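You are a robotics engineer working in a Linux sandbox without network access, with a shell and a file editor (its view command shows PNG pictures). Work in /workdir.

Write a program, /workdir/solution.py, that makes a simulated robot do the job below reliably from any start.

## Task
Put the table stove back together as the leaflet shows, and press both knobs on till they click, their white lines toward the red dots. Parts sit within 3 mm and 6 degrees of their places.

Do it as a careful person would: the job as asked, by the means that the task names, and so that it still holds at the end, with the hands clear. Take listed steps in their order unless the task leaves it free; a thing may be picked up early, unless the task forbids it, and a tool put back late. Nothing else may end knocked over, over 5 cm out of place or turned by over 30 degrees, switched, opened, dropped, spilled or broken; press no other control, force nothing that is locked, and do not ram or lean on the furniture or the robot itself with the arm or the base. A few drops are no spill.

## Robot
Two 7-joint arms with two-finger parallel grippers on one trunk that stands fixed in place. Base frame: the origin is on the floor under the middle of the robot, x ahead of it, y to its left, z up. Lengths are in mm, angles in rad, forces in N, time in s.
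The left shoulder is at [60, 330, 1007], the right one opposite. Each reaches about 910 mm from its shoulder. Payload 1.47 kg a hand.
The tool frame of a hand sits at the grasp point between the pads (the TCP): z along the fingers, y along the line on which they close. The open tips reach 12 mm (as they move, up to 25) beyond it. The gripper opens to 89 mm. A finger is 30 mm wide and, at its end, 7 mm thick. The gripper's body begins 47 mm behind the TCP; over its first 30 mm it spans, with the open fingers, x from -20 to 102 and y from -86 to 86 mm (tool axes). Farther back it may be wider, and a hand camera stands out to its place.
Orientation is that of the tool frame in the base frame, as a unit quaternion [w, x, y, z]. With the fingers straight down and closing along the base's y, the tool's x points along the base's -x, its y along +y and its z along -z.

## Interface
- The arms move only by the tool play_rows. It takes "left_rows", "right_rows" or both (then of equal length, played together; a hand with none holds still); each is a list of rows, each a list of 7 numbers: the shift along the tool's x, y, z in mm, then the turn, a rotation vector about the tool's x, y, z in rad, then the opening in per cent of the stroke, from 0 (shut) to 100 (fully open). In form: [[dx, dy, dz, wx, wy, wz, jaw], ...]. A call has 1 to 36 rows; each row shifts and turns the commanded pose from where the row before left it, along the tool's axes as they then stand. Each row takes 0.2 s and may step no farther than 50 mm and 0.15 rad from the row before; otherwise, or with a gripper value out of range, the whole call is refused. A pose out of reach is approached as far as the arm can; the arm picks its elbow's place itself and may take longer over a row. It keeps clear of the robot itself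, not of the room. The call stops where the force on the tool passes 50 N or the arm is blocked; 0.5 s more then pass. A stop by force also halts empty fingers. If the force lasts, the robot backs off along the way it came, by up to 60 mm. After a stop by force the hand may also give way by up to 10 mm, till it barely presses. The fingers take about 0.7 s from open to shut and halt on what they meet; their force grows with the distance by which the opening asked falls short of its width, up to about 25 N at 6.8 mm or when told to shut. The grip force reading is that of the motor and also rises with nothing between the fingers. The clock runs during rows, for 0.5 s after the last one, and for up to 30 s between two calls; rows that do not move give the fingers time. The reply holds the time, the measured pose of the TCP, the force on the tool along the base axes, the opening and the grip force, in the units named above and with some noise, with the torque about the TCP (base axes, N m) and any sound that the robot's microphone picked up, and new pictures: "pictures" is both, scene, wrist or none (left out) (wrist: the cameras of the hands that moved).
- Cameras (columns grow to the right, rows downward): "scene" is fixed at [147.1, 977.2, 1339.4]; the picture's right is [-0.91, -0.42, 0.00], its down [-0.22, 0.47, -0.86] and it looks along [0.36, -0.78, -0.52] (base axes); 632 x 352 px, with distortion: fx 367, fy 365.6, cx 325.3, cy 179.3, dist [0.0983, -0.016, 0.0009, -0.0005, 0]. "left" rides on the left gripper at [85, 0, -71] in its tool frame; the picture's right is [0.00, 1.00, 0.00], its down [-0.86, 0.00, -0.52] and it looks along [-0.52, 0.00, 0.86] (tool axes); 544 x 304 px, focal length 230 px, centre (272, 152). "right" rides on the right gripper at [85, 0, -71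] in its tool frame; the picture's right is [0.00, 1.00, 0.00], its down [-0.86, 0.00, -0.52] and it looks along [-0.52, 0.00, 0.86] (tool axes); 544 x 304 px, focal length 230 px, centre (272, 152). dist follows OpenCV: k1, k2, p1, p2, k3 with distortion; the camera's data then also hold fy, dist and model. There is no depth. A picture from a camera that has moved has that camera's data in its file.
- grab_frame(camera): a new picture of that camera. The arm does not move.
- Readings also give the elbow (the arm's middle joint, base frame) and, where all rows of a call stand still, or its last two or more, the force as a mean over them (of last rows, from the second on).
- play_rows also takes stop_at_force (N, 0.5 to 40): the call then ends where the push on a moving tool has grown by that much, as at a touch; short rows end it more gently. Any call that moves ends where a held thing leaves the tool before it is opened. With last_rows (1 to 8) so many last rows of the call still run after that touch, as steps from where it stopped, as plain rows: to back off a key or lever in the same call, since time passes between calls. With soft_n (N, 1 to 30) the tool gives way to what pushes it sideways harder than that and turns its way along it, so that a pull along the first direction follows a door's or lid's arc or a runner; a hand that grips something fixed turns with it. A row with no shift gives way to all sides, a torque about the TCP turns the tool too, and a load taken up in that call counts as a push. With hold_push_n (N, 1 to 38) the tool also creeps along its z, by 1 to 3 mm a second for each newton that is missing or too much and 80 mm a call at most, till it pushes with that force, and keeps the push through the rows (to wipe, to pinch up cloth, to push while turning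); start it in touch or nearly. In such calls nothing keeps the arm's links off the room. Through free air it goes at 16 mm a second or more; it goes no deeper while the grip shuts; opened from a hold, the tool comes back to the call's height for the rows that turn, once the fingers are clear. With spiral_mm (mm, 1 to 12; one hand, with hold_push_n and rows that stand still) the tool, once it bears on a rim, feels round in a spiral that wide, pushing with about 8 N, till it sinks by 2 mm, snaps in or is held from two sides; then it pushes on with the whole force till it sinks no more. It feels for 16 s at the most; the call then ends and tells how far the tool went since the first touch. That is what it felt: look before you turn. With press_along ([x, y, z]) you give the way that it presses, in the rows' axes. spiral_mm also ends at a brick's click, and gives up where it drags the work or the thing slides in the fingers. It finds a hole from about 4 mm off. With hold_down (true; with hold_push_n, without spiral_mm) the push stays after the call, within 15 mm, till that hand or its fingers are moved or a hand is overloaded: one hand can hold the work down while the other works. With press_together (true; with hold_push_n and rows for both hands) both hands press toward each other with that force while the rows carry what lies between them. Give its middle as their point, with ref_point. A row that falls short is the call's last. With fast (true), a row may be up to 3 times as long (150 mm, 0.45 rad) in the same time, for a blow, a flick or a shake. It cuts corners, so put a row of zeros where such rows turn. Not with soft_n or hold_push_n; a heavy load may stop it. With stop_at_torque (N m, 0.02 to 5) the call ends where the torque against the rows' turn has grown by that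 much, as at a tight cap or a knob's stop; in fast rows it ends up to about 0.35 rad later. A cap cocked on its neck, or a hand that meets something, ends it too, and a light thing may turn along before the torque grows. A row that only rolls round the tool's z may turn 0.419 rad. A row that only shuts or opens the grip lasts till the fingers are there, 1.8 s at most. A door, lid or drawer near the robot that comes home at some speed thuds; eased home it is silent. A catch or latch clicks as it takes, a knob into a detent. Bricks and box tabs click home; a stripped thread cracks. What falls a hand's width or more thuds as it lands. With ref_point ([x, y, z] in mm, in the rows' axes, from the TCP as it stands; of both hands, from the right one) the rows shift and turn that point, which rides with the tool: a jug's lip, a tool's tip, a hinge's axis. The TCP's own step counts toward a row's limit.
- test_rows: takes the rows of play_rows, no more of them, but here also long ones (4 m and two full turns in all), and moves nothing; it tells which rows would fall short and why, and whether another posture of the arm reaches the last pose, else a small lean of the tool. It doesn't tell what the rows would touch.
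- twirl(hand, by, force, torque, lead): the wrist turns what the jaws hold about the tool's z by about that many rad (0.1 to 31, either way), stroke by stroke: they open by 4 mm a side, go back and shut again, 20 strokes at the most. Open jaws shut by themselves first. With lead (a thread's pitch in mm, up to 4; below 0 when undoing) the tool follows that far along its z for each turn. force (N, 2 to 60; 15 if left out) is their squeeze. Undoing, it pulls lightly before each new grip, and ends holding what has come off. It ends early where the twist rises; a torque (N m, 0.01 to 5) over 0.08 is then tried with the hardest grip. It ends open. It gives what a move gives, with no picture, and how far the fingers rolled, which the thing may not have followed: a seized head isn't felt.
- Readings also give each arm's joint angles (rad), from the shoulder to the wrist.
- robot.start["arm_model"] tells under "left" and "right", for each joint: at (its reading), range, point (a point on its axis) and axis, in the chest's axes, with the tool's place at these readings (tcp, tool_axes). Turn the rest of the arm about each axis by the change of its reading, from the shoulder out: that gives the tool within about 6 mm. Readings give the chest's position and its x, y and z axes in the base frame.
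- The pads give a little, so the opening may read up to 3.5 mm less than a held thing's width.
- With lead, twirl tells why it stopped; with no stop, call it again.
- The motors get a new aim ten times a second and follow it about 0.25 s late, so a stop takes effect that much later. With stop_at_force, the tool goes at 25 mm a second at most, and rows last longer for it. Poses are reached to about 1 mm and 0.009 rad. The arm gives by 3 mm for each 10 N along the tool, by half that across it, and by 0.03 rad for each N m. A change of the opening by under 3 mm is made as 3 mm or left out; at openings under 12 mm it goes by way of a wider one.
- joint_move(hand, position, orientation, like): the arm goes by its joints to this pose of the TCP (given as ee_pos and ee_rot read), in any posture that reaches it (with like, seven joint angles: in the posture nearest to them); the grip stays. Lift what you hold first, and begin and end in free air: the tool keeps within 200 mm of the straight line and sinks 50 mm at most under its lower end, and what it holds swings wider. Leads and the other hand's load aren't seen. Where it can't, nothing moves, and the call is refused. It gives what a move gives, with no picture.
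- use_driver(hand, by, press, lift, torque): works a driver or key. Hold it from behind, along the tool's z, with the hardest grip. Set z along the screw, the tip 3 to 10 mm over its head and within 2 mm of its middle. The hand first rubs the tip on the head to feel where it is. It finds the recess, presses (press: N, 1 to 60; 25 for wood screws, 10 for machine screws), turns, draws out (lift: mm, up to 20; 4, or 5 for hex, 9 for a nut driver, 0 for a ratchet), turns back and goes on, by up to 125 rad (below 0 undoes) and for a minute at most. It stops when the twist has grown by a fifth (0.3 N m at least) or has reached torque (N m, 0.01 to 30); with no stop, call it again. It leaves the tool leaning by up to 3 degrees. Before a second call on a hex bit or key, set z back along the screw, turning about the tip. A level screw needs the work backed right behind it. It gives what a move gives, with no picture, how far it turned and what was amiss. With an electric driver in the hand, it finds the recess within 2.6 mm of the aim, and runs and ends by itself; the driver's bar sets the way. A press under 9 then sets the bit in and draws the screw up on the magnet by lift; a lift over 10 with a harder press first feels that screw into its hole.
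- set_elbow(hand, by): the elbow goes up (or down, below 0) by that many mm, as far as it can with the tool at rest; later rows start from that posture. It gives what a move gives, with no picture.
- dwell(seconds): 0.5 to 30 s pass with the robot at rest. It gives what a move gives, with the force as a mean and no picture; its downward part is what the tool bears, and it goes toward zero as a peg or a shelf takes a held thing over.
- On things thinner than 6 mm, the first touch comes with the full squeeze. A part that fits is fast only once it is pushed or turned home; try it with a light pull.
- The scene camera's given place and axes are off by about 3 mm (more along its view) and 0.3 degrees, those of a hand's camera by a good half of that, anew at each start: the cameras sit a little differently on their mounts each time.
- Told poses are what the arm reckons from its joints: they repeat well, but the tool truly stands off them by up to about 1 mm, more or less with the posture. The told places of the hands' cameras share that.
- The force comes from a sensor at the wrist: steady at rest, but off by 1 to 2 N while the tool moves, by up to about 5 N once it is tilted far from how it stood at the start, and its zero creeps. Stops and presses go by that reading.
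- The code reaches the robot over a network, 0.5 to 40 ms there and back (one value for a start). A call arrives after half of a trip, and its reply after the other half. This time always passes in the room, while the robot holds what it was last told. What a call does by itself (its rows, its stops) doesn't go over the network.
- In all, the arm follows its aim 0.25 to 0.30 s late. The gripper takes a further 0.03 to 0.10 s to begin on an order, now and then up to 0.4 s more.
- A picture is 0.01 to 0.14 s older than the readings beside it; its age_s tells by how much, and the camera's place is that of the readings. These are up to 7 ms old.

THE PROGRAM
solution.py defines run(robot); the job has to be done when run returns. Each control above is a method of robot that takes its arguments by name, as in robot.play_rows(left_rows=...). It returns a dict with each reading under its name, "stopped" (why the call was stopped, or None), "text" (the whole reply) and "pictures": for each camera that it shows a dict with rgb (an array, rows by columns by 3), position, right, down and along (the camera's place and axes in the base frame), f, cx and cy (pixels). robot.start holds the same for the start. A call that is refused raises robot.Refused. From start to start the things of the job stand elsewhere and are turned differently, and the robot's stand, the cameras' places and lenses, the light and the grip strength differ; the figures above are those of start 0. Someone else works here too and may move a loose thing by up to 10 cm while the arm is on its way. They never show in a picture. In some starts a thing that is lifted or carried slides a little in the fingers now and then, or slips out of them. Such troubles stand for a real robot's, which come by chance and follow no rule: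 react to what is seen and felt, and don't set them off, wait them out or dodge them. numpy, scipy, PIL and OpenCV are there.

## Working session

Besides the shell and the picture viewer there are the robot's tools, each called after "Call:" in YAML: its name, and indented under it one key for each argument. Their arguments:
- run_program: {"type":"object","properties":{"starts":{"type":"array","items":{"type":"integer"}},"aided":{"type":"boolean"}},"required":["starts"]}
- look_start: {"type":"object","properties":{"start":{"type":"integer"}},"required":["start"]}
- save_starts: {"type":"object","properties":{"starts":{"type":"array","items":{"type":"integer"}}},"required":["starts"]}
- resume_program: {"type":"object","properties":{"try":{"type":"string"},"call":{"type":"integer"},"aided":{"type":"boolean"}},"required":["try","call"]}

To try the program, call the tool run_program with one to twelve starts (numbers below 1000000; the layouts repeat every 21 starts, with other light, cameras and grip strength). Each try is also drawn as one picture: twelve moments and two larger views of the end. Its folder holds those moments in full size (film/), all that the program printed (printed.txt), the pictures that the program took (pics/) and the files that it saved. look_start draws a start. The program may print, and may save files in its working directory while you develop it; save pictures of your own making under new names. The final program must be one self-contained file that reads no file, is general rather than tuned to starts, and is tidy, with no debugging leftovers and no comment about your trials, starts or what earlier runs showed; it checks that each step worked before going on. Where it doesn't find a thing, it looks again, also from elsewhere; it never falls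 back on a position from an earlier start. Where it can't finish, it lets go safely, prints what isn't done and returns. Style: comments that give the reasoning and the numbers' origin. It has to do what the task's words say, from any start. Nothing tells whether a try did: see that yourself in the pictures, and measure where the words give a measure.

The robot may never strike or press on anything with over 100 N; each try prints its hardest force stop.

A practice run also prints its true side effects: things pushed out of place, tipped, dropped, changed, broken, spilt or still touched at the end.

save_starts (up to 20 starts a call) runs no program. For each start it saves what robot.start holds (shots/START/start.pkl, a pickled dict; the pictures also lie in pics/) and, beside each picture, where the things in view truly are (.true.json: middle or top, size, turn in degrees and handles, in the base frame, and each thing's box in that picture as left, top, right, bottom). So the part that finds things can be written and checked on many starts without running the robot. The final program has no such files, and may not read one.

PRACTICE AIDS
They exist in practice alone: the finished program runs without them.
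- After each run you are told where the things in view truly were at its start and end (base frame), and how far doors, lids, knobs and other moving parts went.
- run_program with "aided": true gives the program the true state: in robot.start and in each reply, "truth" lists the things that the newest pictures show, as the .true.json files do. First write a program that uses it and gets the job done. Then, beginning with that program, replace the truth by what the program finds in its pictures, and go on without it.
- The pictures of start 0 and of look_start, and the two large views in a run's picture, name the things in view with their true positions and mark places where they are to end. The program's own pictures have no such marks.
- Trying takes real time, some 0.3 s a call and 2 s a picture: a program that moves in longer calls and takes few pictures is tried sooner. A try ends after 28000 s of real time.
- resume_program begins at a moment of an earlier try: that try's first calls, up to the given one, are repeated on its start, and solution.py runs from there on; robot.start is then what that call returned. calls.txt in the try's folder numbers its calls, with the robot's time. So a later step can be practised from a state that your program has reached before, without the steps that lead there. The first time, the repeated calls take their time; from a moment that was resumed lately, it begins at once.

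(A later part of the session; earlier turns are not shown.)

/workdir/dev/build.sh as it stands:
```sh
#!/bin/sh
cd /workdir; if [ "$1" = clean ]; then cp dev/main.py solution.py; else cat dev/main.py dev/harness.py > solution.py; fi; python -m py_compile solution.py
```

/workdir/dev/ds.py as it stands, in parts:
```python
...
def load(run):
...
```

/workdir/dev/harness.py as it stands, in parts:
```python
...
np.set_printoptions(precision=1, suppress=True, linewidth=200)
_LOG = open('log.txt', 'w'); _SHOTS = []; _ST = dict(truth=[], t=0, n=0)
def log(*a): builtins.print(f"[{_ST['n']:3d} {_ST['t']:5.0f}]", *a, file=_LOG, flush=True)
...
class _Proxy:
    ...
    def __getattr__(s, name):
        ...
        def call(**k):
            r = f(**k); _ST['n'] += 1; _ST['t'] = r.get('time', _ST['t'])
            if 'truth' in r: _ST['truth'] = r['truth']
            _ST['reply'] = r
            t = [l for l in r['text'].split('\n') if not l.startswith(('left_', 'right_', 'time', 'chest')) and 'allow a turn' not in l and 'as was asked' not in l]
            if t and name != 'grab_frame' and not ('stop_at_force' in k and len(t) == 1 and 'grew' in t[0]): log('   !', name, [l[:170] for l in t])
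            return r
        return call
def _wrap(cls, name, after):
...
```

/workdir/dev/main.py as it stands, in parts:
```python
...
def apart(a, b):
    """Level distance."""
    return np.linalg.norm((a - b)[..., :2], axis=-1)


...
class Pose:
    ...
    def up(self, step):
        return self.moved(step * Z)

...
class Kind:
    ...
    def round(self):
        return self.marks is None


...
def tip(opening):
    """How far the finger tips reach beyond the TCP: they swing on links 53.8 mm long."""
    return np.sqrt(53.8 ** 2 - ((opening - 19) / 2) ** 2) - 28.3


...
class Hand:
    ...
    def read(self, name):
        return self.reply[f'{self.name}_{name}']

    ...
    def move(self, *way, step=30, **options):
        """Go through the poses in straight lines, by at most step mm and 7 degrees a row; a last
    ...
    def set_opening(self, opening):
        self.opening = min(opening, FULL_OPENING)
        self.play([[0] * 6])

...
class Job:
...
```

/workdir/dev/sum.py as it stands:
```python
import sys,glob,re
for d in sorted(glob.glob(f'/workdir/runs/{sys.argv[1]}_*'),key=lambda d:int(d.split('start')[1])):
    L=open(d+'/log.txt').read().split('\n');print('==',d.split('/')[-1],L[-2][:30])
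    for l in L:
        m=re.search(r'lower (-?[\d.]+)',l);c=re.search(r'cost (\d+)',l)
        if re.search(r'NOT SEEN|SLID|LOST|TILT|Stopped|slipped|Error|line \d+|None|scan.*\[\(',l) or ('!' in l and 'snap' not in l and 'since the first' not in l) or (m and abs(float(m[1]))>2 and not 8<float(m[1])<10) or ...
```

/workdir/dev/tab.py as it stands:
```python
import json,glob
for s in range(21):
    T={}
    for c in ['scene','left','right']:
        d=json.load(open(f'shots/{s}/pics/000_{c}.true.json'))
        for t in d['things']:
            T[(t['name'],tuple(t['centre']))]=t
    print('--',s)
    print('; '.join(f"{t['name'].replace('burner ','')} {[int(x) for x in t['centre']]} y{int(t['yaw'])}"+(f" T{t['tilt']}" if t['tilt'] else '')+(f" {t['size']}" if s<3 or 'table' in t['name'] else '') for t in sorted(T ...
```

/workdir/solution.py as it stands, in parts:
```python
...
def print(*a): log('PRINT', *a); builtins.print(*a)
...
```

```bash
cd /workdir; cat runs/015_start15/log.txt | cut -c1-260 | tail -32; python - <<'E'
import pickle,numpy as np
s=pickle.load(open('shots/0/start.pkl','rb')) if __import__('os').path.exists('shots/0/start.pkl') else None
import pprint
pprint.pprint(s['arm_model'])
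E
sed -n 55,76p runs/015_start12/calls.txt | cut -c1-200; python dev/tab.py
```

```text
[114   269]   lower 0.1 [0.0, 0.3, 1.3]
[117   271]   see #37 match 0.96 shift [ 0.1 -0.6] err [ 0.7 -0.1  0.6]
[117   271] plan small burner cap [445.9 331.5 740.6] left cost 16 w 32 out 0 tilt 15 yaw 0>-30
[119   275]   see #38 match 0.9 shift [0.2 1.2] err [ 1.  -0.3  0.6]
[121   278]   see #39 match 0.09 shift [-8.5 -6.2] NOT SEEN err [-27.   85.7   0.6]
[123   280] scan #40 [446. 331.] 5 []
[123   280] plan small burner cap [473.3 246.6 740.6] right cost 30 w 32 out 0 tilt -15 yaw 180>105
[126   291]   see #41 match 0.72 shift [-1.5  0.6] err [-1.3  0.2  0.6]
[128   294]   see #42 match 0.53 shift [-0.5  0.9] err [-1.7  1.1  0.6]
[131   300]   peek #43 [0.78, 0.63] seat [-0.9  0.1  0. ] sunk [-0.8] w 30.0 true slide [-1.  -0.5  0.8] tilt 1 
[133   304]   lower -0.3 [0.8, -1.3, 0.5]
[136   307]   see #44 match 0.84 shift [-0.1 -0.3] err [-0.6  0.7  0.6]
[136   307] plan pan support [770.  480.5 740.6] left cost 11 w 5 out 60 tilt 0 yaw 41>-45
[139   316]   see #45 match 0.73 shift [0.2 1.5 0.1] err [0.2 0.9 0.6] yaw 0.4
[141   319]   see #46 match 0.69 shift [ 0.4  0.3 -0. ] err [0.5 1.2 0.6] yaw 0.4
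[144   325]   peek #47 [0.82, 0.68] seat [ 1.4 -1.6  0. ] sunk [0.9] w 4.8 true slide [-1.1 -0.4  0.2] tilt 0 
[146   330]   lower -0.1 [-0.9, -0.2, 1.6]
[149   332]   see #48 match 0.73 shift [ 1.1 -0.9  0.1] err [ 1.  -0.5  0.6] yaw 0.4
[149   332] plan pan support [ 716.2 -377.6  740.6] right cost 3 w 5 out 46 tilt 0 yaw -30>45
[152   340]   see #49 match 0.72 shift [ 0.7 -0.8 -0.2] err [ 0.8 -0.4  0.6] yaw 0.4
[154   343]   see #50 match 0.71 shift [ 0.3 -0.3  0. ] err [ 1.2 -0.6  0.6] yaw 0.4
[157   348]   peek #51 [0.89, 0.72] seat [-0.2  0.4  0. ] sunk [0.9] w 4.8 true slide [-0.2 -0.4  0.6] tilt 0 
[159   353]   lower -0.1 [0.8, -0.4, 0.5]
[162   355]   see #52 match 0.74 shift [0.3 0.6 0.5] err [0.5 1.  0.6] yaw -0.3
[162   355] plan knob [580.5 344.8 740.6] left cost 26 w 13 out 0 tilt -15 yaw 140>0
[165   366]   see #53 match 0.77 shift [-1.   1.8 -0. ] err [-0.5  0.6  0.6] yaw -0.2
[167   368]   see #54 match 0.75 shift [-0.  -0.3  0. ] err [-0.6  0.3  0.6] yaw -0.1
[170   376]   peek #55 [0.94, 0.78] seat [ 0.8 -0.8  0. ] sunk [-0.8] w 13.3 true slide [-1.1  0.3  0.4] tilt 0 
[172   381]   lower 0.2 [-0.5, -0.4, 1.0]
[175   383]   see #56 match 0.84 shift [-0.5 -0.1  0.6] err [ 0.1 -0.3  0.6] yaw 0.8
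[182   398] PRINT Stopped: a knob does not click. Not done: knob on the left, knob on the right
[184   404] cpu 30.407072177
{'left': {'at': [0.65624,
                 -0.37751,
                 -0.27088,
                 2.13506,
                 -0.10071,
                 1.372,
                 -2.7173],
          'axis': [[0.0, 0.0, -1.0],
                   [0.6101, 0.7923, 0.0],
                   [0.292, -0.2249, -0.9296],
                   [0.3908, 0.9152, -0.0986],
                   [-0.8938, 0.4029, 0.1971],
                   [0.4109, 0.9117, -0.0001],
                   [-0.0003, 0.0002, 1.0]],
          'point': [[60.0, 330.0, 0.0],
                    [60.0, 330.0, 0.0],
                    [-25.6, 395.9, 272.4],
                    [20.3, 378.3, 291.0],
                    [343.5, 241.2, 299.1],
                    [343.5, 241.2, 299.1],
                    [412.8, 210.0, 202.2]],
          'range': [[-3.05433, 3.05433],
                    [-2.02458, 2.05949],
                    [-3.05433, 3.05433],
                    [-0.05236, 3.15905],
                    [-3.05433, 3.05433],
                    [-1.65806, 3.10669],
                    [-3.05433, 3.05433]],
          'slides': [False, False, False, False, False, False, False],
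          'tcp': [412.8, 209.9, 52.4],
          'tool_axes': [[-1.0, -0.0007, -0.0003],
                        [-0.0007, 1.0, -0.0002],
                        [0.0003, -0.0002, -1.0]]},
 'right': {'at': [1.102,
                  -0.55379,
                  -0.43179,
                  2.11167,
                  -0.22375,
                  1.54165,
                  -2.40646],
           'axis': [[0.0, 0.0, 1.0],
                    [-0.8921, 0.4518, 0.0],
                    [-0.2376, -0.4691, 0.8506],
                    [-0.6494, 0.7279, 0.2201],
                    [0.7416, 0.6702, -0.0286],
                    [-0.6705, 0.7419, -0.0017],
                    [0.0016, -0.0009, -1.0]],
           'point': [[60.0, -330.0, 0.0],
                     [60.0, -330.0, 0.0],
                     [-9.6, -467.5, 249.2],
                     [28.3, -441.2, 274.3],
                     [295.4, -222.9, 340.1],
                     [295.4, -222.9, 340.1],
                     [351.9, -172.0, 243.1]],
           'range': [[-3.05433, 3.05433],
                     [-2.02458, 2.05949],
                     [-3.05433, 3.05433],
                     [-0.05236, 3.15905],
                     [-3.05433, 3.05433],
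                     [-1.65806, 3.10669],
                     [-3.05433, 3.05433]],
           'slides': [False, False, False, False, False, False, False],
           'tcp': [352.1, -172.1, 93.3],
           'tool_axes': [[-1.0, 0.0002, -0.0016],
                         [0.0002, 1.0, -0.0009],
                         [0.0016, -0.0009, -1.0]]}}
55 147.6 s grab_frame
56 150.6 s play_rows
57 150.6 s grab_frame
58 152.4 s play_rows
59 155.3 s play_rows
60 155.3 s grab_frame
61 156.9 s play_rows
62 160.4 s play_rows
63 173.8 s play_rows
64 175.4 s play_rows
65 175.4 s grab_frame
66 176.8 s play_rows
67 178.2 s play_rows
68 196.2 s play_rows
69 197.8 s play_rows
70 197.8 s grab_frame
71 199.2 s play_rows
72 203.1 s play_rows
73 220.2 s play_rows
74 221.2 s play_rows
75 229.2 s play_rows
76 230.2 s play_rows
-- 0
drip dish [547, 513, 746] y-134 [128.0, 128.0, 13.0]; drip dish [535, -450, 746] y-34 [128.0, 128.0, 13.0]; large cap [457, -118, 748] y-112 [44.0, 44.0, 16.0]; large cup [463, 150, 752] y-73 [56.0, 56.0, 24.0]; large ring [458, 48, 748] y-122 [58.0, 58.0, 16.0]; pan support [759, 481, 769] y-78 [156.0, 156.0, 58.0]; pan support [745, -411, 769] y17 [156.0, 156.0, 58.0]; small cap [429, 238, 748] y-72 [32.0, 32.0, 16.0]; small cup [444, -41, 752] y-112 [44.0, 44.0, 24.0]; small ring [449, -187, 748] y-86 [46.0, 46.0, 16.0]; stove knob [619, 344, 752] y118 [36.0, 36.0, 24.0]; stove knob [465, -285, 752] y-77 [36.0, 36.0, 24.0]; table stove [652, 0, 783] y-90 [470.0, 267.0, 86.0]
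-- 1
drip dish [532, 384, 746] y39 [128.0, 128.0, 13.0]; drip dish [524, -468, 746] y-96 [128.0, 128.0, 13.0]; large cap [513, -155, 748] y156 [44.0, 44.0, 16.0]; large cup [500, 146, 752] y-82 [56.0, 56.0, 24.0]; large ring [493, 45, 748] y-89 [58.0, 58.0, 16.0]; pan support [740, 417, 769] y158 [156.0, 156.0, 58.0]; pan support [781, -483, 769] y-138 [156.0, 156.0, 58.0]; small cap [500, -21, 748] y-68 [32.0, 32.0, 16.0]; small cup [521, -83, 752] y-90 [44.0, 44.0, 24.0]; small ring [514, -244, 748] y-98 [46.0, 46.0, 16.0]; stove knob [609, 226, 752] y111 [36.0, 36.0, 24.0]; stove knob [477, -321, 752] y79 [36.0, 36.0, 24.0]; table stove [701, -50, 783] y-90 [470.0, 267.0, 86.0]
-- 2
drip dish [477, 312, 746] y-98 [128.0, 128.0, 13.0]; drip dish [540, -529, 746] y171 [128.0, 128.0, 13.0]; large cap [448, -283, 748] y-152 [44.0, 44.0, 16.0]; large cup [471, 87, 752] y-88 [56.0, 56.0, 24.0]; large ring [447, -1, 748] y-176 [58.0, 58.0, 16.0]; pan support [684, 351, 769] y51 [156.0, 156.0, 58.0]; pan support [773, -486, 769] y-143 [156.0, 156.0, 58.0]; small cap [705, 187, 748] y-171 [32.0, 32.0, 16.0]; small cup [472, -202, 752] y-12 [44.0, 44.0, 24.0]; small ring [434, -77, 748] y-98 [46.0, 46.0, 16.0]; stove knob [573, 204, 752] y-82 [36.0, 36.0, 24.0]; stove knob [501, -390, 752] y-73 [36.0, 36.0, 24.0]; table stove [652, -100, 783] y-90 [470.0, 267.0, 86.0]
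-- 3
drip dish [546, 436, 746] y-138; drip dish [552, -416, 746] y-81; large cap [524, -153, 748] y-79; large cup [595, 244, 752] y90; large ring [498, 61, 748] y-94; pan support [770, 329, 769] y-126; pan support [839, -406, 769] y-11; small cap [464, -167, 748] y177; small cup [527, -75, 752] y-82; small ring [480, -236, 748] y-99; stove knob [497, 246, 752] y-49; stove knob [526, -298, 752] y-179; table stove [701, -50, 783] y-90 [470.0, 267.0, 86.0]
-- 4
drip dish [591, 287, 746] y42; drip dish [585, -544, 746] y-83; large cap [507, -300, 748] y13; large cup [485, 104, 752] y115; large ring [514, -50, 748] y-88; pan support [805, 255, 769] y-149; pan support [809, -533, 769] y-56; small cap [531, -128, 748] y-93; small cup [510, -186, 752] y-82; small ring [493, -385, 748] y115; stove knob [568, 128, 752] y-85; stove knob [664, -428, 752] y79; table stove [701, -150, 783] y-90 [470.0, 267.0, 86.0]
-- 5
drip dish [496, 361, 746] y-90; drip dish [509, -535, 746] y-8; large cap [472, -213, 748] y22; large cup [463, 141, 752] y-100; large ring [464, 50, 748] y-100; pan support [751, 327, 769] y16; pan support [704, -460, 769] y69; small cap [423, -40, 748] y80; small cup [459, -104, 752] y-82; small ring [529, -332, 748] y-71; stove knob [446, 252, 752] y106; stove knob [452, -287, 752] y-180; table stove [651, -50, 783] y-90 [470.0, 267.0, 86.0]
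-- 6
drip dish [464, 349, 746] y-9; drip dish [461, -520, 746] y44; large cap [439, -242, 748] y-160; large cup [458, 118, 752] y-86; large ring [437, -19, 748] y-179; pan support [680, 250, 769] y-78; pan support [895, -395, 769] y9; small cap [440, -92, 748] y161; small cup [457, -153, 752] y-88; small ring [432, -321, 748] y-104; stove knob [515, 186, 752] y166; stove knob [646, -372, 752] y-176; table stove [651, -100, 783] y-90 [470.0, 267.0, 86.0]
-- 7
drip dish [508, 383, 746] y-16; drip dish [616, -369, 746] y-170; large cap [517, -116, 748] y-87; large cup [512, 169, 752] y1; large ring [506, 92, 748] y-87; pan support [734, 396, 769] y158; pan support [820, -369, 769] y-119; small cap [482, 12, 748] y-97; small cup [488, -50, 752] y108; small ring [521, -207, 748] y-88; stove knob [485, 246, 752] y133; stove knob [492, -294, 752] y2; table stove [701, 0, 783] y-90 [470.0, 267.0, 86.0]
-- 8
drip dish [567, 354, 746] y-2; drip dish [489, -489, 746] y-12; large cap [470, -161, 748] y33; large cup [443, 132, 752] y-82; large ring [464, 48, 748] y-168; pan support [829, 348, 769] y-90; pan support [686, -491, 769] y74; small cap [432, -28, 748] y-22; small cup [451, -94, 752] y-92; small ring [478, -247, 748] y-92; stove knob [459, 284, 752] y-58; stove knob [433, -356, 752] y108; table stove [651, -50, 783] y-90 [470.0, 267.0, 86.0]
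-- 9
drip dish [460, 424, 746] y-82; drip dish [507, -531, 746] y-10; large cap [444, -217, 748] y-107; large cup [594, 399, 752] y143; large ring [441, 84, 748] y-78; pan support [808, 295, 769] y-91; pan support [748, -469, 769] y-40; small cap [435, 9, 748] y-90; small cup [416, -94, 752] y-94; small ring [561, -354, 748] y89; stove knob [499, 285, 752] y-136; stove knob [466, -307, 752] y-77; table stove [651, -50, 783] y-90 [470.0, 267.0, 86.0]
-- 10
drip dish [540, 313, 746] y-51; drip dish [510, -642, 746] y-69; large cap [456, -291, 748] y-87; large cup [465, 91, 752] y-92; large ring [467, -47, 748] y-87; pan support [771, 286, 769] y68; pan support [720, -586, 769] y-7; small cap [444, -119, 748] y114; small cup [440, -199, 752] y24; small ring [445, -370, 748] y-99; stove knob [681, 126, 752] y168; stove knob [544, -444, 752] y-82; table stove [651, -150, 783] y-90 [470.0, 267.0, 86.0]
-- 11
drip dish [565, 316, 746] y107; drip dish [476, -540, 746] y-93; large cap [455, -393, 748] y-141; large cup [457, 135, 752] y-90; large ring [453, 52, 748] y-103; pan support [839, 379, 769] y124; pan support [651, -468, 769] y95; small cap [481, -34, 748] y1; small cup [465, -98, 752] y-41; small ring [422, -264, 748] y148; stove knob [421, 266, 752] y-150; stove knob [577, -324, 752] y23; table stove [651, -50, 783] y-90 [470.0, 267.0, 86.0]
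-- 12
drip dish [588, 303, 746] y-56; drip dish [513, -587, 746] y39; large cap [490, -232, 748] y-90; large cup [503, 62, 752] y-86; large ring [510, -25, 748] y163; pan support [811, 260, 769] y-82; pan support [733, -584, 769] y49; small cap [618, -430, 748] y-126; small cup [512, -141, 752] y108; small ring [495, -302, 748] y-94; stove knob [486, 139, 752] y-168; stove knob [520, -373, 752] y-84; table stove [701, -100, 783] y-90 [470.0, 267.0, 86.0]
-- 13
drip dish [487, 465, 746] y51; drip dish [487, -485, 746] y165; large cap [458, -178, 748] y-76; large cup [443, 139, 752] y120; large ring [458, 45, 748] y-97; pan support [707, 363, 769] y-58; pan support [680, -439, 769] y-166; small cap [473, -23, 748] y177; small cup [462, -105, 752] y170; small ring [471, -336, 748] y-105; stove knob [460, 263, 752] y-129; stove knob [436, -267, 752] y-77; table stove [651, -50, 783] y-90 [470.0, 267.0, 86.0]
-- 14
drip dish [576, 460, 746] y152; drip dish [534, -407, 746] y-82; large cap [523, -111, 748] y-104; large cup [468, 154, 752] y-92; large ring [511, 65, 748] y-74; pan support [829, 381, 769] y51; pan support [724, -441, 769] y-9; small cap [532, 165, 748] y163; small cup [488, -12, 752] y-100; small ring [520, -186, 748] y-81; stove knob [529, 238, 752] y155; stove knob [498, -294, 752] y73; table stove [701, 0, 783] y-90 [470.0, 267.0, 86.0]
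-- 15
drip dish [526, 496, 746] y-145; drip dish [477, -351, 746] y92; large cap [451, -75, 748] y-70; large cup [472, 240, 752] y-91; large ring [453, 156, 748] y-83; pan support [770, 481, 769] y-94; pan support [716, -378, 769] y14; small cap [445, 333, 748] y65; small cup [427, 0, 752] y-95; small ring [431, -153, 748] y-90; stove knob [580, 346, 752] y50; stove knob [436, -221, 752] y-59; table stove [652, 50, 783] y-90 [470.0, 267.0, 86.0]
-- 16
drip dish [557, 435, 746] y-155; drip dish [548, -362, 746] y-85; large cap [527, -82, 748] y-79; large cup [518, 247, 752] y-99; large ring [491, 152, 748] y-96; pan support [833, 509, 769] y-135; pan support [744, -410, 769] y-78; small cap [485, 84, 748] y8; small cup [501, 17, 752] y-98; small ring [485, -186, 748] y-58; stove knob [691, 352, 752] y-135; stove knob [584, -233, 752] y-63; table stove [702, 50, 783] y-90 [470.0, 267.0, 86.0]
-- 17
drip dish [530, 374, 746] y-158; drip dish [572, -455, 746] y-111; large cap [439, -347, 748] y0; large cup [432, 177, 752] y-85; large ring [467, 102, 748] y179; pan support [781, 419, 769] y-148; pan support [829, -345, 769] y0; small cap [422, 32, 748] y-4; small cup [472, -39, 752] y3; small ring [437, -123, 748] y-91; stove knob [426, 248, 752] y177; stove knob [531, -301, 752] y-96; table stove [651, 0, 783] y-90 [470.0, 267.0, 86.0]
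-- 18
drip dish [550, 385, 746] y36; drip dish [589, -541, 746] y-89; large cap [527, -203, 748] y172; large cup [502, 156, 752] y168; large ring [499, 67, 748] y178; pan support [779, 379, 769] y7; pan support [777, -398, 769] y-180; small cap [499, -1, 748] y48; small cup [516, -96, 752] y130; small ring [477, -293, 748] y-176; stove knob [594, 245, 752] y-54; stove knob [551, -416, 752] y53; table stove [701, -50, 783] y-90 [470.0, 267.0, 86.0]
-- 19
drip dish [541, 289, 746] y-2; drip dish [541, -562, 746] y47; large cap [495, -266, 748] y-100; large cup [488, 34, 752] y-82; large ring [512, -69, 748] y-94; pan support [781, 267, 769] y-157; pan support [803, -465, 769] y92; small cap [469, 152, 748] y96; small cup [514, -146, 752] y-92; small ring [601, -395, 748] y-73; stove knob [579, 174, 752] y113; stove knob [489, -352, 752] y56; table stove [702, -100, 783] y-90 [470.0, 267.0, 86.0]
-- 20
drip dish [541, 360, 746] y152; drip dish [568, -384, 746] y-88; large cap [455, -86, 748] y-96; large cup [446, 196, 752] y-92; large ring [468, 106, 748] y-87; pan support [803, 401, 769] y-20; pan support [790, -353, 769] y164; small cap [415, -7, 748] y-116; small cup [475, 6, 752] y90; small ring [437, -190, 748] y7; stove knob [414, 281, 752] y-122; stove knob [432, -296, 752] y-75; table stove [651, 0, 783] y-90 [470.0, 267.0, 86.0]
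```

```bash
cd /workdir; python dev/sum.py 015 230
```

```text
== 015_start4 [229   485] cpu 46.87291406299
[ 33    98]   peek #12 [0.83, 0.86] seat [-0.9 -0.5  0. ] sunk [1.7] w 53.6 true slide [-0.9 -0.6  2.1] tilt 1 SLID
[ 71   173]    ! play_rows ['stopped in row 5 (right hand): the held thing left the tool; the commanded pose is now the measured one']
[ 71   173]   peek LOST (array([ 505., -179.,  740.]), -27.0, 0)
[ 71   173] PRINT The small burner cup on the right slipped out of the fingers.
[ 74   176] scan #24 [ 517. -191.] 8 [('small burner cap', array([ 505.2, -179.1,  739.6]), 'err [-25.8 -51.1  -0.4]')]
[117   265]   lower 3.8 [0.2, 0.3, -1.7]
[178   386]   peek #59 [0.71, 0.52] seat [ 0.2 -0.2  0. ] sunk [5.9] w 4.8 true slide [-1.2  0.6  1.6] tilt 3 SLID
[180   390]   lower -2.7 [-0.5, 0.0, 2.3]
[184   397]    ! play_rows ['right hand out of reach, approached as far as the arm can: row 16 (row 16: joint 1 at its end (1 is at the shoulder); short by 30.0 mm and 0.052 rad)']
[186   398]    ! play_rows ['right hand out of reach, approached as far as the arm can: row 2 (row 2: joint 1 at its end (1 is at the shoulder); short by 29.0 mm and 0.07 rad)']
[187   399]    ! play_rows ['right hand out of reach, approached as far as the arm can: row 2 (row 2: joint 1 at its end (1 is at the shoulder); short by 6.0 mm and 0.017 rad)']
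== 015_start7 [195   417] cpu 33.088940796
[ 35   106]   peek #13 [0.87, 0.73] seat [-0.4 -1.3  0. ] sunk [1.2] w 54.1 true slide [ 0.2 -0.3  1.9] tilt 0 SLID
[ 48   131]   peek #17 [0.81, 0.73] seat [0.  0.5 0. ] sunk [0.1] w 54.9 true slide [-0.9  0.9  1.6] tilt 1 SLID
[ 61   155]   peek #21 [0.93, 0.79] seat [ 0.4 -1.4  0. ] sunk [0.6] w 54.3 true slide [-0.9 -0.4  1.6] tilt 1 SLID
[ 74   180]   peek #25 [0.95, 0.69] seat [0.2 0.3 0. ] sunk [-0.2] w 42.9 true slide [-1.6  0.8  1.4] tilt 0 SLID
[100   228]   peek #33 [0.93, 0.8] seat [-0.5  0.4  0. ] sunk [-0.4] w 46.0 true slide [-2.1  0.9  1.6] tilt 0 SLID
[126   279]   peek #41 [0.83, 0.7] seat [-0.2  0.9  0. ] sunk [0.3] w 30.7 true slide [-1.4  0.4  1.8] tilt 1 SLID
[152   327]   peek #49 [0.75, 0.77] seat [0.4 0.9 0. ] sunk [0.5] w 4.7 true slide [-1.5  0.5  1.7] tilt 0 SLID
[183   394]   peek #57 [0.93, 0.71] seat [0.4 0.2 0. ] sunk [-0.5] w 13.3 true slide [-1.4  0.6  1.2] tilt 0 SLID
== 015_start8 [192   404] cpu 26.239595701
== 015_start9 [200   419] cpu 31.333359583
[ 30    89]   see #11 match 0.05 shift [ 2.5 -2.9] NOT SEEN err [ -1.6 -75.6   0.5]
== 015_start10 [188   381] cpu 29.710173519
== 015_start11 [198   412] cpu 28.260562332
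[131   279]    ! play_rows ['stopped in row 6 (left hand): the held thing left the tool; the commanded pose is now the measured one']
[131   279]   peek LOST (array([799., 388., 740.]), 169.0, 0)
[131   279] PRINT The pan support on the left slipped out of the fingers.
[169   348]   lower 3.1 [-0.4, -0.2, -0.2]
== 015_start12 [ 80   240] cpu 30.514696916
[ 14    39] scan #4 [508.  30.] 6 [('large burner cap', array([ 512.5, -148. ,  739.8]), 'err [22.5 84.  -0.2]')]
[ 16    47] scan #5 [548. 320.] 6 [('large burner cap', array([ 512.5, -148. ,  739.8]), 'err [22.5 84.  -0.2]')]
[ 18    54] scan #6 [788. 299.] 7 [('large burner cap', array([ 512.5, -148. ,  739.8]), 'err [22.5 84.  -0.2]')]
[ 27    88] scan #10 [467. -60.] 12 [('small burner cap', array([ 615.6, -423.4,  739.8]), 'err [-2.4  6.6 -0.2]')]
[ 61   157]    ! play_rows ['right hand out of reach, approached as far as the arm can: row 4 (row 4: joint 1 at its end (1 is at the shoulder); short by 8.0 mm and 0.0 rad)']
[ 62   160]   lower 12.1 [1.3, 0.7, 0.9]
[ 66   177]    ! play_rows ['right hand out of reach, approached as far as the arm can: row 4 (row 4: joint 1 at its end (1 is at the shoulder); short by 7.0 mm and 0.0 rad)']
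[ 67   178]    ! play_rows ['right hand out of reach, approached as far as the arm can: row 4 (row 4: joint 1 at its end (1 is at the shoulder); short by 3.0 mm and 0.0 rad)']
[ 67   178]   lower 23.9 [0.3, 0.3, -0.7]
[ 70   198]   peek #23 [0.88, 0.69] seat [-0.5  0.9  0. ] sunk [-2.7] w 53.9 true slide [ 0.1  0.1 -2.3] tilt 3 SLID
[ 71   199]    ! play_rows ['right hand out of reach, approached as far as the arm can: row 4 (row 4: joint 1 at its end (1 is at the shoulder); short by 9.0 mm and 0.0 rad)']
[ 72   203]   lower 10.2 [0.7, 0.3, 1.0]
[ 73   220] PRINT Stopped: the large burner cup on the left does not go into its seat. Not done: large burner cup on the left, small burner cup on the right, large burner ring on the left, small burner ring on the right, large bur
[ 74   221]    ! play_rows ['right hand out of reach, approached as far as the arm can: row 2 (row 2: joint 1 at its end (1 is at the shoulder); short by 11.0 mm and 0.0 rad)']
== 015_start13 [202   423] cpu 30.93798139
[ 39   104]   see #13 match -0.05 shift [ 4.4 -9.3] NOT SEEN err [-15.4  63.5   0.6]
[ 41   107] scan #14 [ 487. -485.] 11 [('large burner cap', array([ 464.2, -192.7,  740.1]), 'err [  6.2 -14.7   0.1]')]
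[109   240]   see #35 match 0.54 shift [-3.1 12.3] NOT SEEN err [  6.2 -14.7   0.1]
== 015_start14 [194   422] cpu 27.16451987
== 015_start15 [184   404] cpu 30.407072177
[ 14    37] scan #4 [457. 180.] 8 [('drip dish', array([525.4, 492. , 740.6]), 'err [-0.6 -4.   1.1]')]
[ 74   178]   lower 10.0 [0.3, -0.3, -0.4]
[121   278]   see #39 match 0.09 shift [-8.5 -6.2] NOT SEEN err [-27.   85.7   0.6]
[182   398] PRINT Stopped: a knob does not click. Not done: knob on the left, knob on the right
```

```bash
cd /workdir; ls runs/015_start15/film runs/015_start15/pics | head -30; tail -14 runs/015_start15/calls.txt; cat runs/015_start15/printed.txt; grep -h "plan knob\|snap" runs/015_*/log.txt | cut -c1-170
```

```text
runs/015_start15/film:
00_0s.png
01_18s.png
02_52s.png
03_77s.png
04_96s.png
05_115s.png
06_150s.png
07_196s.png
08_234s.png
09_280s.png
10_348s.png
11_404s.png

runs/015_start15/pics:
000_left.json
000_left.png
000_right.json
000_right.png
000_scene.json
000_scene.png
006_left.json
006_left.png
009_left.json
009_left.png
013_right.json
013_right.png
015_right.json
015_right.png
019_left.json
171 377.2 s play_rows
172 380.6 s play_rows
173 381.6 s play_rows
174 383.1 s play_rows
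175 383.1 s grab_frame
176 384.1 s play_rows
177 385.4 s play_rows
178 389.6 s play_rows
179 391.0 s play_rows
180 392.1 s play_rows
181 396.9 s play_rows
182 398.3 s play_rows
183 402.6 s play_rows
184 404.0 s play_rows
Stopped: a knob does not click. Not done: knob on the left, knob on the right
[149   299] plan knob [680.8 125.9 740.3] left cost 26 w 13 out 0 tilt 0 yaw 78>-180
[167   340]    ! play_rows ['heard: snap']
[168   341] plan knob [ 543.5 -443.7  740.3] right cost 29 w 13 out 0 tilt 0 yaw 8>-0
[184   373]    ! play_rows ['heard: snap']
[159   327] plan knob [421.2 266.1 740.4] left cost 12 w 13 out 0 tilt 0 yaw -58>0
[176   363]    ! play_rows ['heard: snap']
[177   364] plan knob [ 577.2 -324.9  740.4] right cost 27 w 13 out 0 tilt -5 yaw -68>180
[194   402]    ! play_rows ['heard: snap']
[164   352] plan knob [459.3 263.5 740.1] left cost 10 w 13 out 0 tilt 0 yaw -37>-0
[180   382]    ! play_rows ['heard: snap']
[181   383] plan knob [ 435.6 -267.2  740.1] right cost 8 w 13 out 0 tilt 0 yaw 13>-0
[198   415]    ! play_rows ['heard: snap']
[154   328] plan knob [527.6 238.7 740.1] left cost 44 w 36 out 0 tilt 0 yaw 141>-105
[172   370]    ! play_rows ['heard: snap']
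[173   371] plan knob [ 498.6 -294.1  740.1] right cost 18 w 13 out 0 tilt 0 yaw -17>180
[190   411]    ! play_rows ['heard: snap']
[162   355] plan knob [580.5 344.8 740.6] left cost 26 w 13 out 0 tilt -15 yaw 140>0
[183   393] plan knob [567.2 128.  739.6] right cost 38 w 36 out 0 tilt 5 yaw 95>90
[193   411] plan knob [567.7 128.3 739.6] right cost 39 w 13 out 0 tilt 35 yaw 4>-0
[209   444]    ! play_rows ['heard: snap']
[210   445] plan knob [ 663.5 -428.9  739.6] right cost 36 w 36 out 0 tilt 0 yaw -101>90
[225   477]    ! play_rows ['heard: snap']
[157   334] plan knob [485.4 246.4 741.4] left cost 16 w 13 out 0 tilt 0 yaw -137>0
[174   374]    ! play_rows ['heard: snap']
[175   376] plan knob [ 491.2 -293.1  741.4] right cost 14 w 13 out 0 tilt 0 yaw 92>0
[191   408]    ! play_rows ['heard: snap']
[154   328] plan knob [458.9 284.7 740.3] left cost 11 w 13 out 0 tilt 0 yaw 34>-0
[170   358]    ! play_rows ['heard: snap']
[171   359] plan knob [ 432.9 -354.9  740.3] right cost 18 w 13 out 0 tilt 0 yaw 18>180
[188   394]    ! play_rows ['heard: snap']
[162   347] plan knob [499.1 286.  740. ] left cost 11 w 13 out 0 tilt 0 yaw -44>-0
[179   379]    ! play_rows ['heard: snap']
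[180   380] plan knob [ 466.1 -306.2  740. ] right cost 8 w 13 out 0 tilt 0 yaw 11>-0
[196   411]    ! play_rows ['heard: snap']
```

```bash
cd /workdir; cat dev/main.py > solution.py; cat >> solution.py <<'E'

np.set_printoptions(precision=2, suppress=True, linewidth=200)
def run(robot):
    job = Job(robot); h = job.hands[0]
    print(h.pose, h.read('joint angles'), h.read('gripper_width'))
    t = [t for t in robot.start['truth'] if t['name']=='stove knob']; print(t)
    c = np.array(min(t, key=lambda t: apart(np.array(t['centre']), h.p))['centre'], float)
    top = c + [0,0,12]
    h.set_opening(0)
    pose = h.pose
    corner = [14, 0, tip(0)]
    pose = replace(pose, p=top - pose.axes @ corner)
    h.move(pose.up(8), step=10)
    print(h.p - pose.p, h.read('ft_force'), h.read('torque'))
    for d in (2,0,-2,-4,-6,-8,-10,-12):
        h.move(pose.up(d), step=1.5)
        print(d, h.p - pose.p, h.read('ft_force'), h.read('torque'), h.sounds)
        if np.linalg.norm(h.read('ft_force'))>32: break
    r = robot.grab_frame(camera='scene'); r = robot.grab_frame(camera='left')
    print([t for t in r['truth'] if t['name']=='stove knob'])
    h.move(pose.up(25), step=10)
E
```

```text
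(no output)
```

Call:
resume_program:
  try: "015_start15"
  call: 175
  aided: true

```text
start 15: the program ran to its end; ended at 397 s after 12 calls; force stops 0; side effects: stove knob large is still touched; picture: runs/016_start15/film.png
truly, at the start (base frame, mm): drip dish middle [526.0, 496.0, 746.0], turned -145.0 degrees; large burner cup middle [472.0, 240.0, 752.0], turned -91.0 degrees; large burner ring middle [453.0, 156.0, 748.0], turned -83.0 degrees; large burner cap middle [451.0, -75.0, 748.0], turned -70.0 degrees; pan support middle [770.0, 481.0, 769.0], turned -94.0 degrees; drip dish middle [477.0, -351.0, 746.0], turned 92.0 degrees; small burner cup middle [427.0, 0.0, 752.0], turned -95.0 degrees; small burner ring middle [431.0, -153.0, 748.0], turned -90.0 degrees; small burner cap middle [445.0, 333.0, 748.0], turned 65.0 degrees; pan support middle [716.0, -378.0, 769.0], turned 14.0 degrees; stove knob middle [580.0, 346.0, 752.0], turned 50.0 degrees; stove knob middle [436.0, -221.0, 752.0], turned -59.0 degrees; table stove middle [652.0, 50.0, 783.0], turned -90.0 degrees
truly, at the end (base frame, mm): drip dish middle [663.0, 178.0, 818.0], turned -175.0 degrees; large burner cup middle [662.0, 178.0, 826.0], turned 60.0 degrees; large burner ring middle [662.0, 177.0, 840.0], turned -68.0 degrees; large burner cap middle [663.0, 177.0, 849.0], turned -40.0 degrees; pan support middle [663.0, 177.0, 841.0], turned -180.0 degrees; drip dish middle [662.0, -77.0, 818.0], turned 122.0 degrees; pan support middle [662.0, -77.0, 841.0], turned 91.0 degrees; stove knob middle [560.0, 86.0, 826.0], turned -90.0 degrees; stove knob middle [436.0, -221.0, 752.0], turned -59.0 degrees; table stove middle [652.0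, 50.0, 783.0], turned -90.0 degrees; leaflet middle [936.0, 97.0, 873.0], turned -85.0 degrees
Pose(p=array([560.9,  85.7, 898.7]), yaw=np.float64(0.35557759193081395), tilt=np.float64(-14.932161983848099)) [0.316, 0.553, 0.126, 1.456, 0.044, 1.374, 0.424] 24.4
[{'name': 'stove knob', 'centre': [560.0, 86.0, 827.0], 'size': [36.0, 36.0, 24.0], 'yaw': -90.0, 'tilt': 0, 'foot_top_z': [815.0, 839.0]}, {'name': 'stove knob', 'centre': [436.0, -221.0, 752.0], 'size': [36.0, 36.0, 24.0], 'yaw': -59.0, 'tilt': 0, 'foot_top_z': [740.0, 764.0]}]
[-0.59 -0.16  7.75] [-0.4, -0.2, 0.1] [0.0, -0.05, -0.01]
2 [-0.29 -0.36  1.15] [-0.3, -0.3, 0.1] [0.02, -0.03, -0.01] 
0 [0.61 0.14 0.35] [-0.5, -0.4, 0.6] [0.05, -0.07, -0.02] 
-2 [0.11 0.04 0.25] [0.0, -0.7, 2.9] [0.04, -0.12, -0.02] 
-4 [ 0.71 -0.26  0.05] [-1.5, 0.5, 9.2] [0.05, -0.09, -0.01] 
-6 [ 1.21  0.04 -1.05] [-3.7, 1.8, 17.3] [0.11, -0.12, -0.01] snap
-8 [ 1.01  0.04 -1.15] [-6.4, 3.7, 28.5] [0.14, -0.1, -0.02] snap
-10 [ 1.21 -0.16 -1.25] [-11.9, 7.8, 42.4] [0.17, -0.11, -0.04] snap
[{'name': 'stove knob', 'centre': [560.0, 86.0, 826.0], 'size': [36.0, 36.0, 24.0], 'yaw': -90.0, 'tilt': 1, 'foot_top_z': [814.0, 838.0]}, {'name': 'stove knob', 'centre': [436.0, -221.0, 752.0], 'size': [36.0, 36.0, 24.0], 'yaw': -59.0, 'tilt': 0, 'foot_top_z': [740.0, 764.0]}]
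```

```bash
cd /workdir; cat dev/main.py > solution.py; cat >> solution.py <<'E'

np.set_printoptions(precision=2, suppress=True, linewidth=200)
def run(robot):
    job = Job(robot); h = job.hands[0]; h.opening = 0
    print(h.pose, h.read('joint angles'), h.read('gripper_width'))
    h.move(h.pose.up(-33), step=1.5, stop_at_force=28)
    print(h.reply['text'])
    r = robot.grab_frame(camera='scene'); r = robot.grab_frame(camera='left')
    print([t for t in r['truth'] if t['name']=='stove knob'])
    h.move(h.pose.up(35), step=10)
    print(h.reply['text'])
E
```

```text
(no output)
```

Call:
resume_program:
  try: "015_start15"
  call: 177
  aided: true

```text
start 15: the program ran to its end; ended at 391 s after 4 calls; force stops 0; side effects: none; picture: runs/017_start15/film.png
truly, at the start (base frame, mm): drip dish middle [526.0, 496.0, 746.0], turned -145.0 degrees; large burner cup middle [472.0, 240.0, 752.0], turned -91.0 degrees; large burner ring middle [453.0, 156.0, 748.0], turned -83.0 degrees; large burner cap middle [451.0, -75.0, 748.0], turned -70.0 degrees; pan support middle [770.0, 481.0, 769.0], turned -94.0 degrees; drip dish middle [477.0, -351.0, 746.0], turned 92.0 degrees; small burner cup middle [427.0, 0.0, 752.0], turned -95.0 degrees; small burner ring middle [431.0, -153.0, 748.0], turned -90.0 degrees; small burner cap middle [445.0, 333.0, 748.0], turned 65.0 degrees; pan support middle [716.0, -378.0, 769.0], turned 14.0 degrees; stove knob middle [580.0, 346.0, 752.0], turned 50.0 degrees; stove knob middle [436.0, -221.0, 752.0], turned -59.0 degrees; table stove middle [652.0, 50.0, 783.0], turned -90.0 degrees
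truly, at the end (base frame, mm): drip dish middle [663.0, 178.0, 818.0], turned -175.0 degrees; large burner cup middle [662.0, 178.0, 826.0], turned 60.0 degrees; large burner ring middle [662.0, 177.0, 840.0], turned -68.0 degrees; large burner cap middle [663.0, 177.0, 849.0], turned -40.0 degrees; pan support middle [663.0, 177.0, 841.0], turned -180.0 degrees; drip dish middle [662.0, -77.0, 818.0], turned 122.0 degrees; small burner cup middle [662.0, -78.0, 826.0], turned -103.0 degrees; small burner ring middle [662.0, -77.0, 840.0], turned -105.0 degrees; pan support middle [662.0, -77.0, 841.0], turned 91.0 degrees; stove knob middle [560.0, 86.0, 827.0], turned -90.0 degrees; stove knob middle [436.0, -221.0, 752.0], turned -59.0 degrees; table stove middle [652.0, 50.0, 783.0], turned -90.0 degrees; leaflet middle [936.0, 97.0, 873.0], turned -85.0 degrees
Pose(p=array([552.7,  85.6, 874.4]), yaw=np.float64(0.34102725791147037), tilt=np.float64(-14.94671231786744)) [0.319, 0.55, 0.126, 1.534, 0.045, 1.3, 0.424] 0.0
time: 389.6
left_ee_pos: [554.6, 85.6, 866.6]
left_ee_rot: [0.002, 0.992, 0.004, -0.125]
left_ft_force: [-1.3, -0.1, 3.7]
left_torque: [0.1, -0.08, -0.02]
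left_gripper_width: 0.0
left_gripper_force: 21.5
left_joint angles: [0.318, 0.555, 0.126, 1.55, 0.045, 1.269, 0.421]
left_elbow: [246.9, 262.0, 1229.1]
right_ee_pos: [360.3, -440.4, 1059.3]
right_ee_rot: [-0.004, 0.996, -0.001, 0.086]
right_ft_force: [0.8, -0.7, 0.1]
right_torque: [0.1, 0.12, 0.02]
right_gripper_width: 16.8
right_gripper_force: 0.1
right_joint angles: [-0.272, -0.688, -0.096, 2.41, 0.005, 1.257, -0.349]
right_elbow: [-81.0, -296.0, 1267.1]
left joints allow a turn about the tool's z of: [4.014, -2.793]
chest position: [-0.0, 0.1, 1006.9]
chest axes: [[1.0, 0.0, 0.0001], [0.0, 1.0, 0.0], [-0.0001, 0.0, 1.0]]
stopped in row 18 (left hand): the force on the tool changed by as much as was asked; the commanded pose now lies on the row's line, as far along as the tool got
[{'name': 'stove knob', 'centre': [560.0, 86.0, 827.0], 'size': [36.0, 36.0, 24.0], 'yaw': -90.0, 'tilt': 0, 'foot_top_z': [815.0, 839.0]}, {'name': 'stove knob', 'centre': [436.0, -221.0, 752.0], 'size': [36.0, 36.0, 24.0], 'yaw': -59.0, 'tilt': 0, 'foot_top_z': [740.0, 764.0]}]
time: 391.2
left_ee_pos: [552.9, 86.0, 900.2]
left_ee_rot: [0.001, 0.992, 0.003, -0.129]
left_ft_force: [-0.8, -0.4, 0.3]
left_torque: [0.03, -0.1, -0.02]
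left_gripper_width: 0.0
left_gripper_force: 22.7
left_joint angles: [0.318, 0.52, 0.127, 1.503, 0.047, 1.354, 0.428]
left_elbow: [239.0, 263.9, 1234.9]
right_ee_pos: [360.3, -440.4, 1059.3]
right_ee_rot: [-0.004, 0.996, -0.001, 0.086]
right_ft_force: [0.9, -0.6, 0.1]
right_torque: [0.09, 0.13, 0.02]
right_gripper_width: 16.8
right_gripper_force: 0.0
right_joint angles: [-0.272, -0.688, -0.096, 2.41, 0.005, 1.257, -0.349]
right_elbow: [-81.0, -296.0, 1267.1]
left joints allow a turn about the tool's z of: [4.014, -2.793]
chest position: [-0.0, 0.1, 1006.9]
chest axes: [[1.0, 0.0, 0.0], [0.0, 1.0, 0.0], [0.0, 0.0, 1.0]]
```

```bash
cd /workdir; python - <<'E'
s=open('dev/harness.py').read()
s=s.replace("            _ST['reply'] = r\n","            _ST['reply'] = r\n            if name != 'grab_frame':\n                hn = k.get('hand') or ('left' if 'left_rows' in k else 'right')\n                if hn + '_ee_pos' in r: builtins.print(_ST['n'], name, hn, np.array(r[hn + '_ee_pos']).round(), np.degrees(r[hn + '_joint angles']).round(), np.array(r[hn + '_elbow']).round(), r[hn + '_ft_force'], file=_JL, flush=True)\n")
s=s.replace("_LOG = open('log.txt', 'w');","_LOG = open('log.txt', 'w'); _JL = open('joints.txt', 'w');")
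open('dev/harness.py','w').write(s)
E
dev/build.sh
```

```text
(no output)
```

Call:
run_program:
  starts: [12]
  aided: true

```text
start 12: the program ran to its end; ended at 242 s after 102 calls; force stops 0; side effects: none; picture: runs/018_start12/film.png
truly, at the start (base frame, mm): drip dish middle [588.0, 303.0, 746.0], turned -56.0 degrees; large burner cup middle [503.0, 62.0, 752.0], turned -86.0 degrees; large burner ring middle [510.0, -25.0, 748.0], turned 163.0 degrees; large burner cap middle [490.0, -232.0, 748.0], turned -90.0 degrees; pan support middle [811.0, 260.0, 769.0], turned -82.0 degrees; drip dish middle [513.0, -587.0, 746.0], turned 39.0 degrees; small burner cup middle [512.0, -141.0, 752.0], turned 108.0 degrees; small burner ring middle [495.0, -302.0, 748.0], turned -94.0 degrees; small burner cap middle [618.0, -430.0, 748.0], turned -126.0 degrees; pan support middle [733.0, -584.0, 769.0], turned 49.0 degrees; stove knob middle [486.0, 139.0, 752.0], turned -168.0 degrees; stove knob middle [520.0, -373.0, 752.0], turned -84.0 degrees; table stove middle [701.0, -100.0, 783.0], turned -90.0 degrees
truly, at the end (base frame, mm): drip dish middle [713.0, 27.0, 818.0], turned -86.0 degrees; large burner cup middle [500.0, 61.0, 752.0], turned -90.0 degrees; large burner ring middle [510.0, -25.0, 748.0], turned 163.0 degrees; large burner cap middle [490.0, -232.0, 748.0], turned -90.0 degrees; pan support middle [811.0, 260.0, 769.0], turned -82.0 degrees; drip dish middle [713.0, -229.0, 818.0], turned 84.0 degrees; small burner cup middle [512.0, -141.0, 752.0], turned 108.0 degrees; small burner ring middle [495.0, -302.0, 748.0], turned -94.0 degrees; small burner cap middle [618.0, -430.0, 748.0], turned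 -126.0 degrees; pan support middle [733.0, -584.0, 769.0], turned 49.0 degrees; stove knob middle [486.0, 139.0, 752.0], turned -168.0 degrees; stove knob middle [520.0, -373.0, 752.0], turned -84.0 degrees
Stopped: the stove was not found. Not done: large burner cup on the left, small burner cup on the right, large burner ring on the left, small burner ring on the right, large burner cap on the left, small burner cap on the right, pan support on the left, pan support on the right, knob on the left, knob on the right
```

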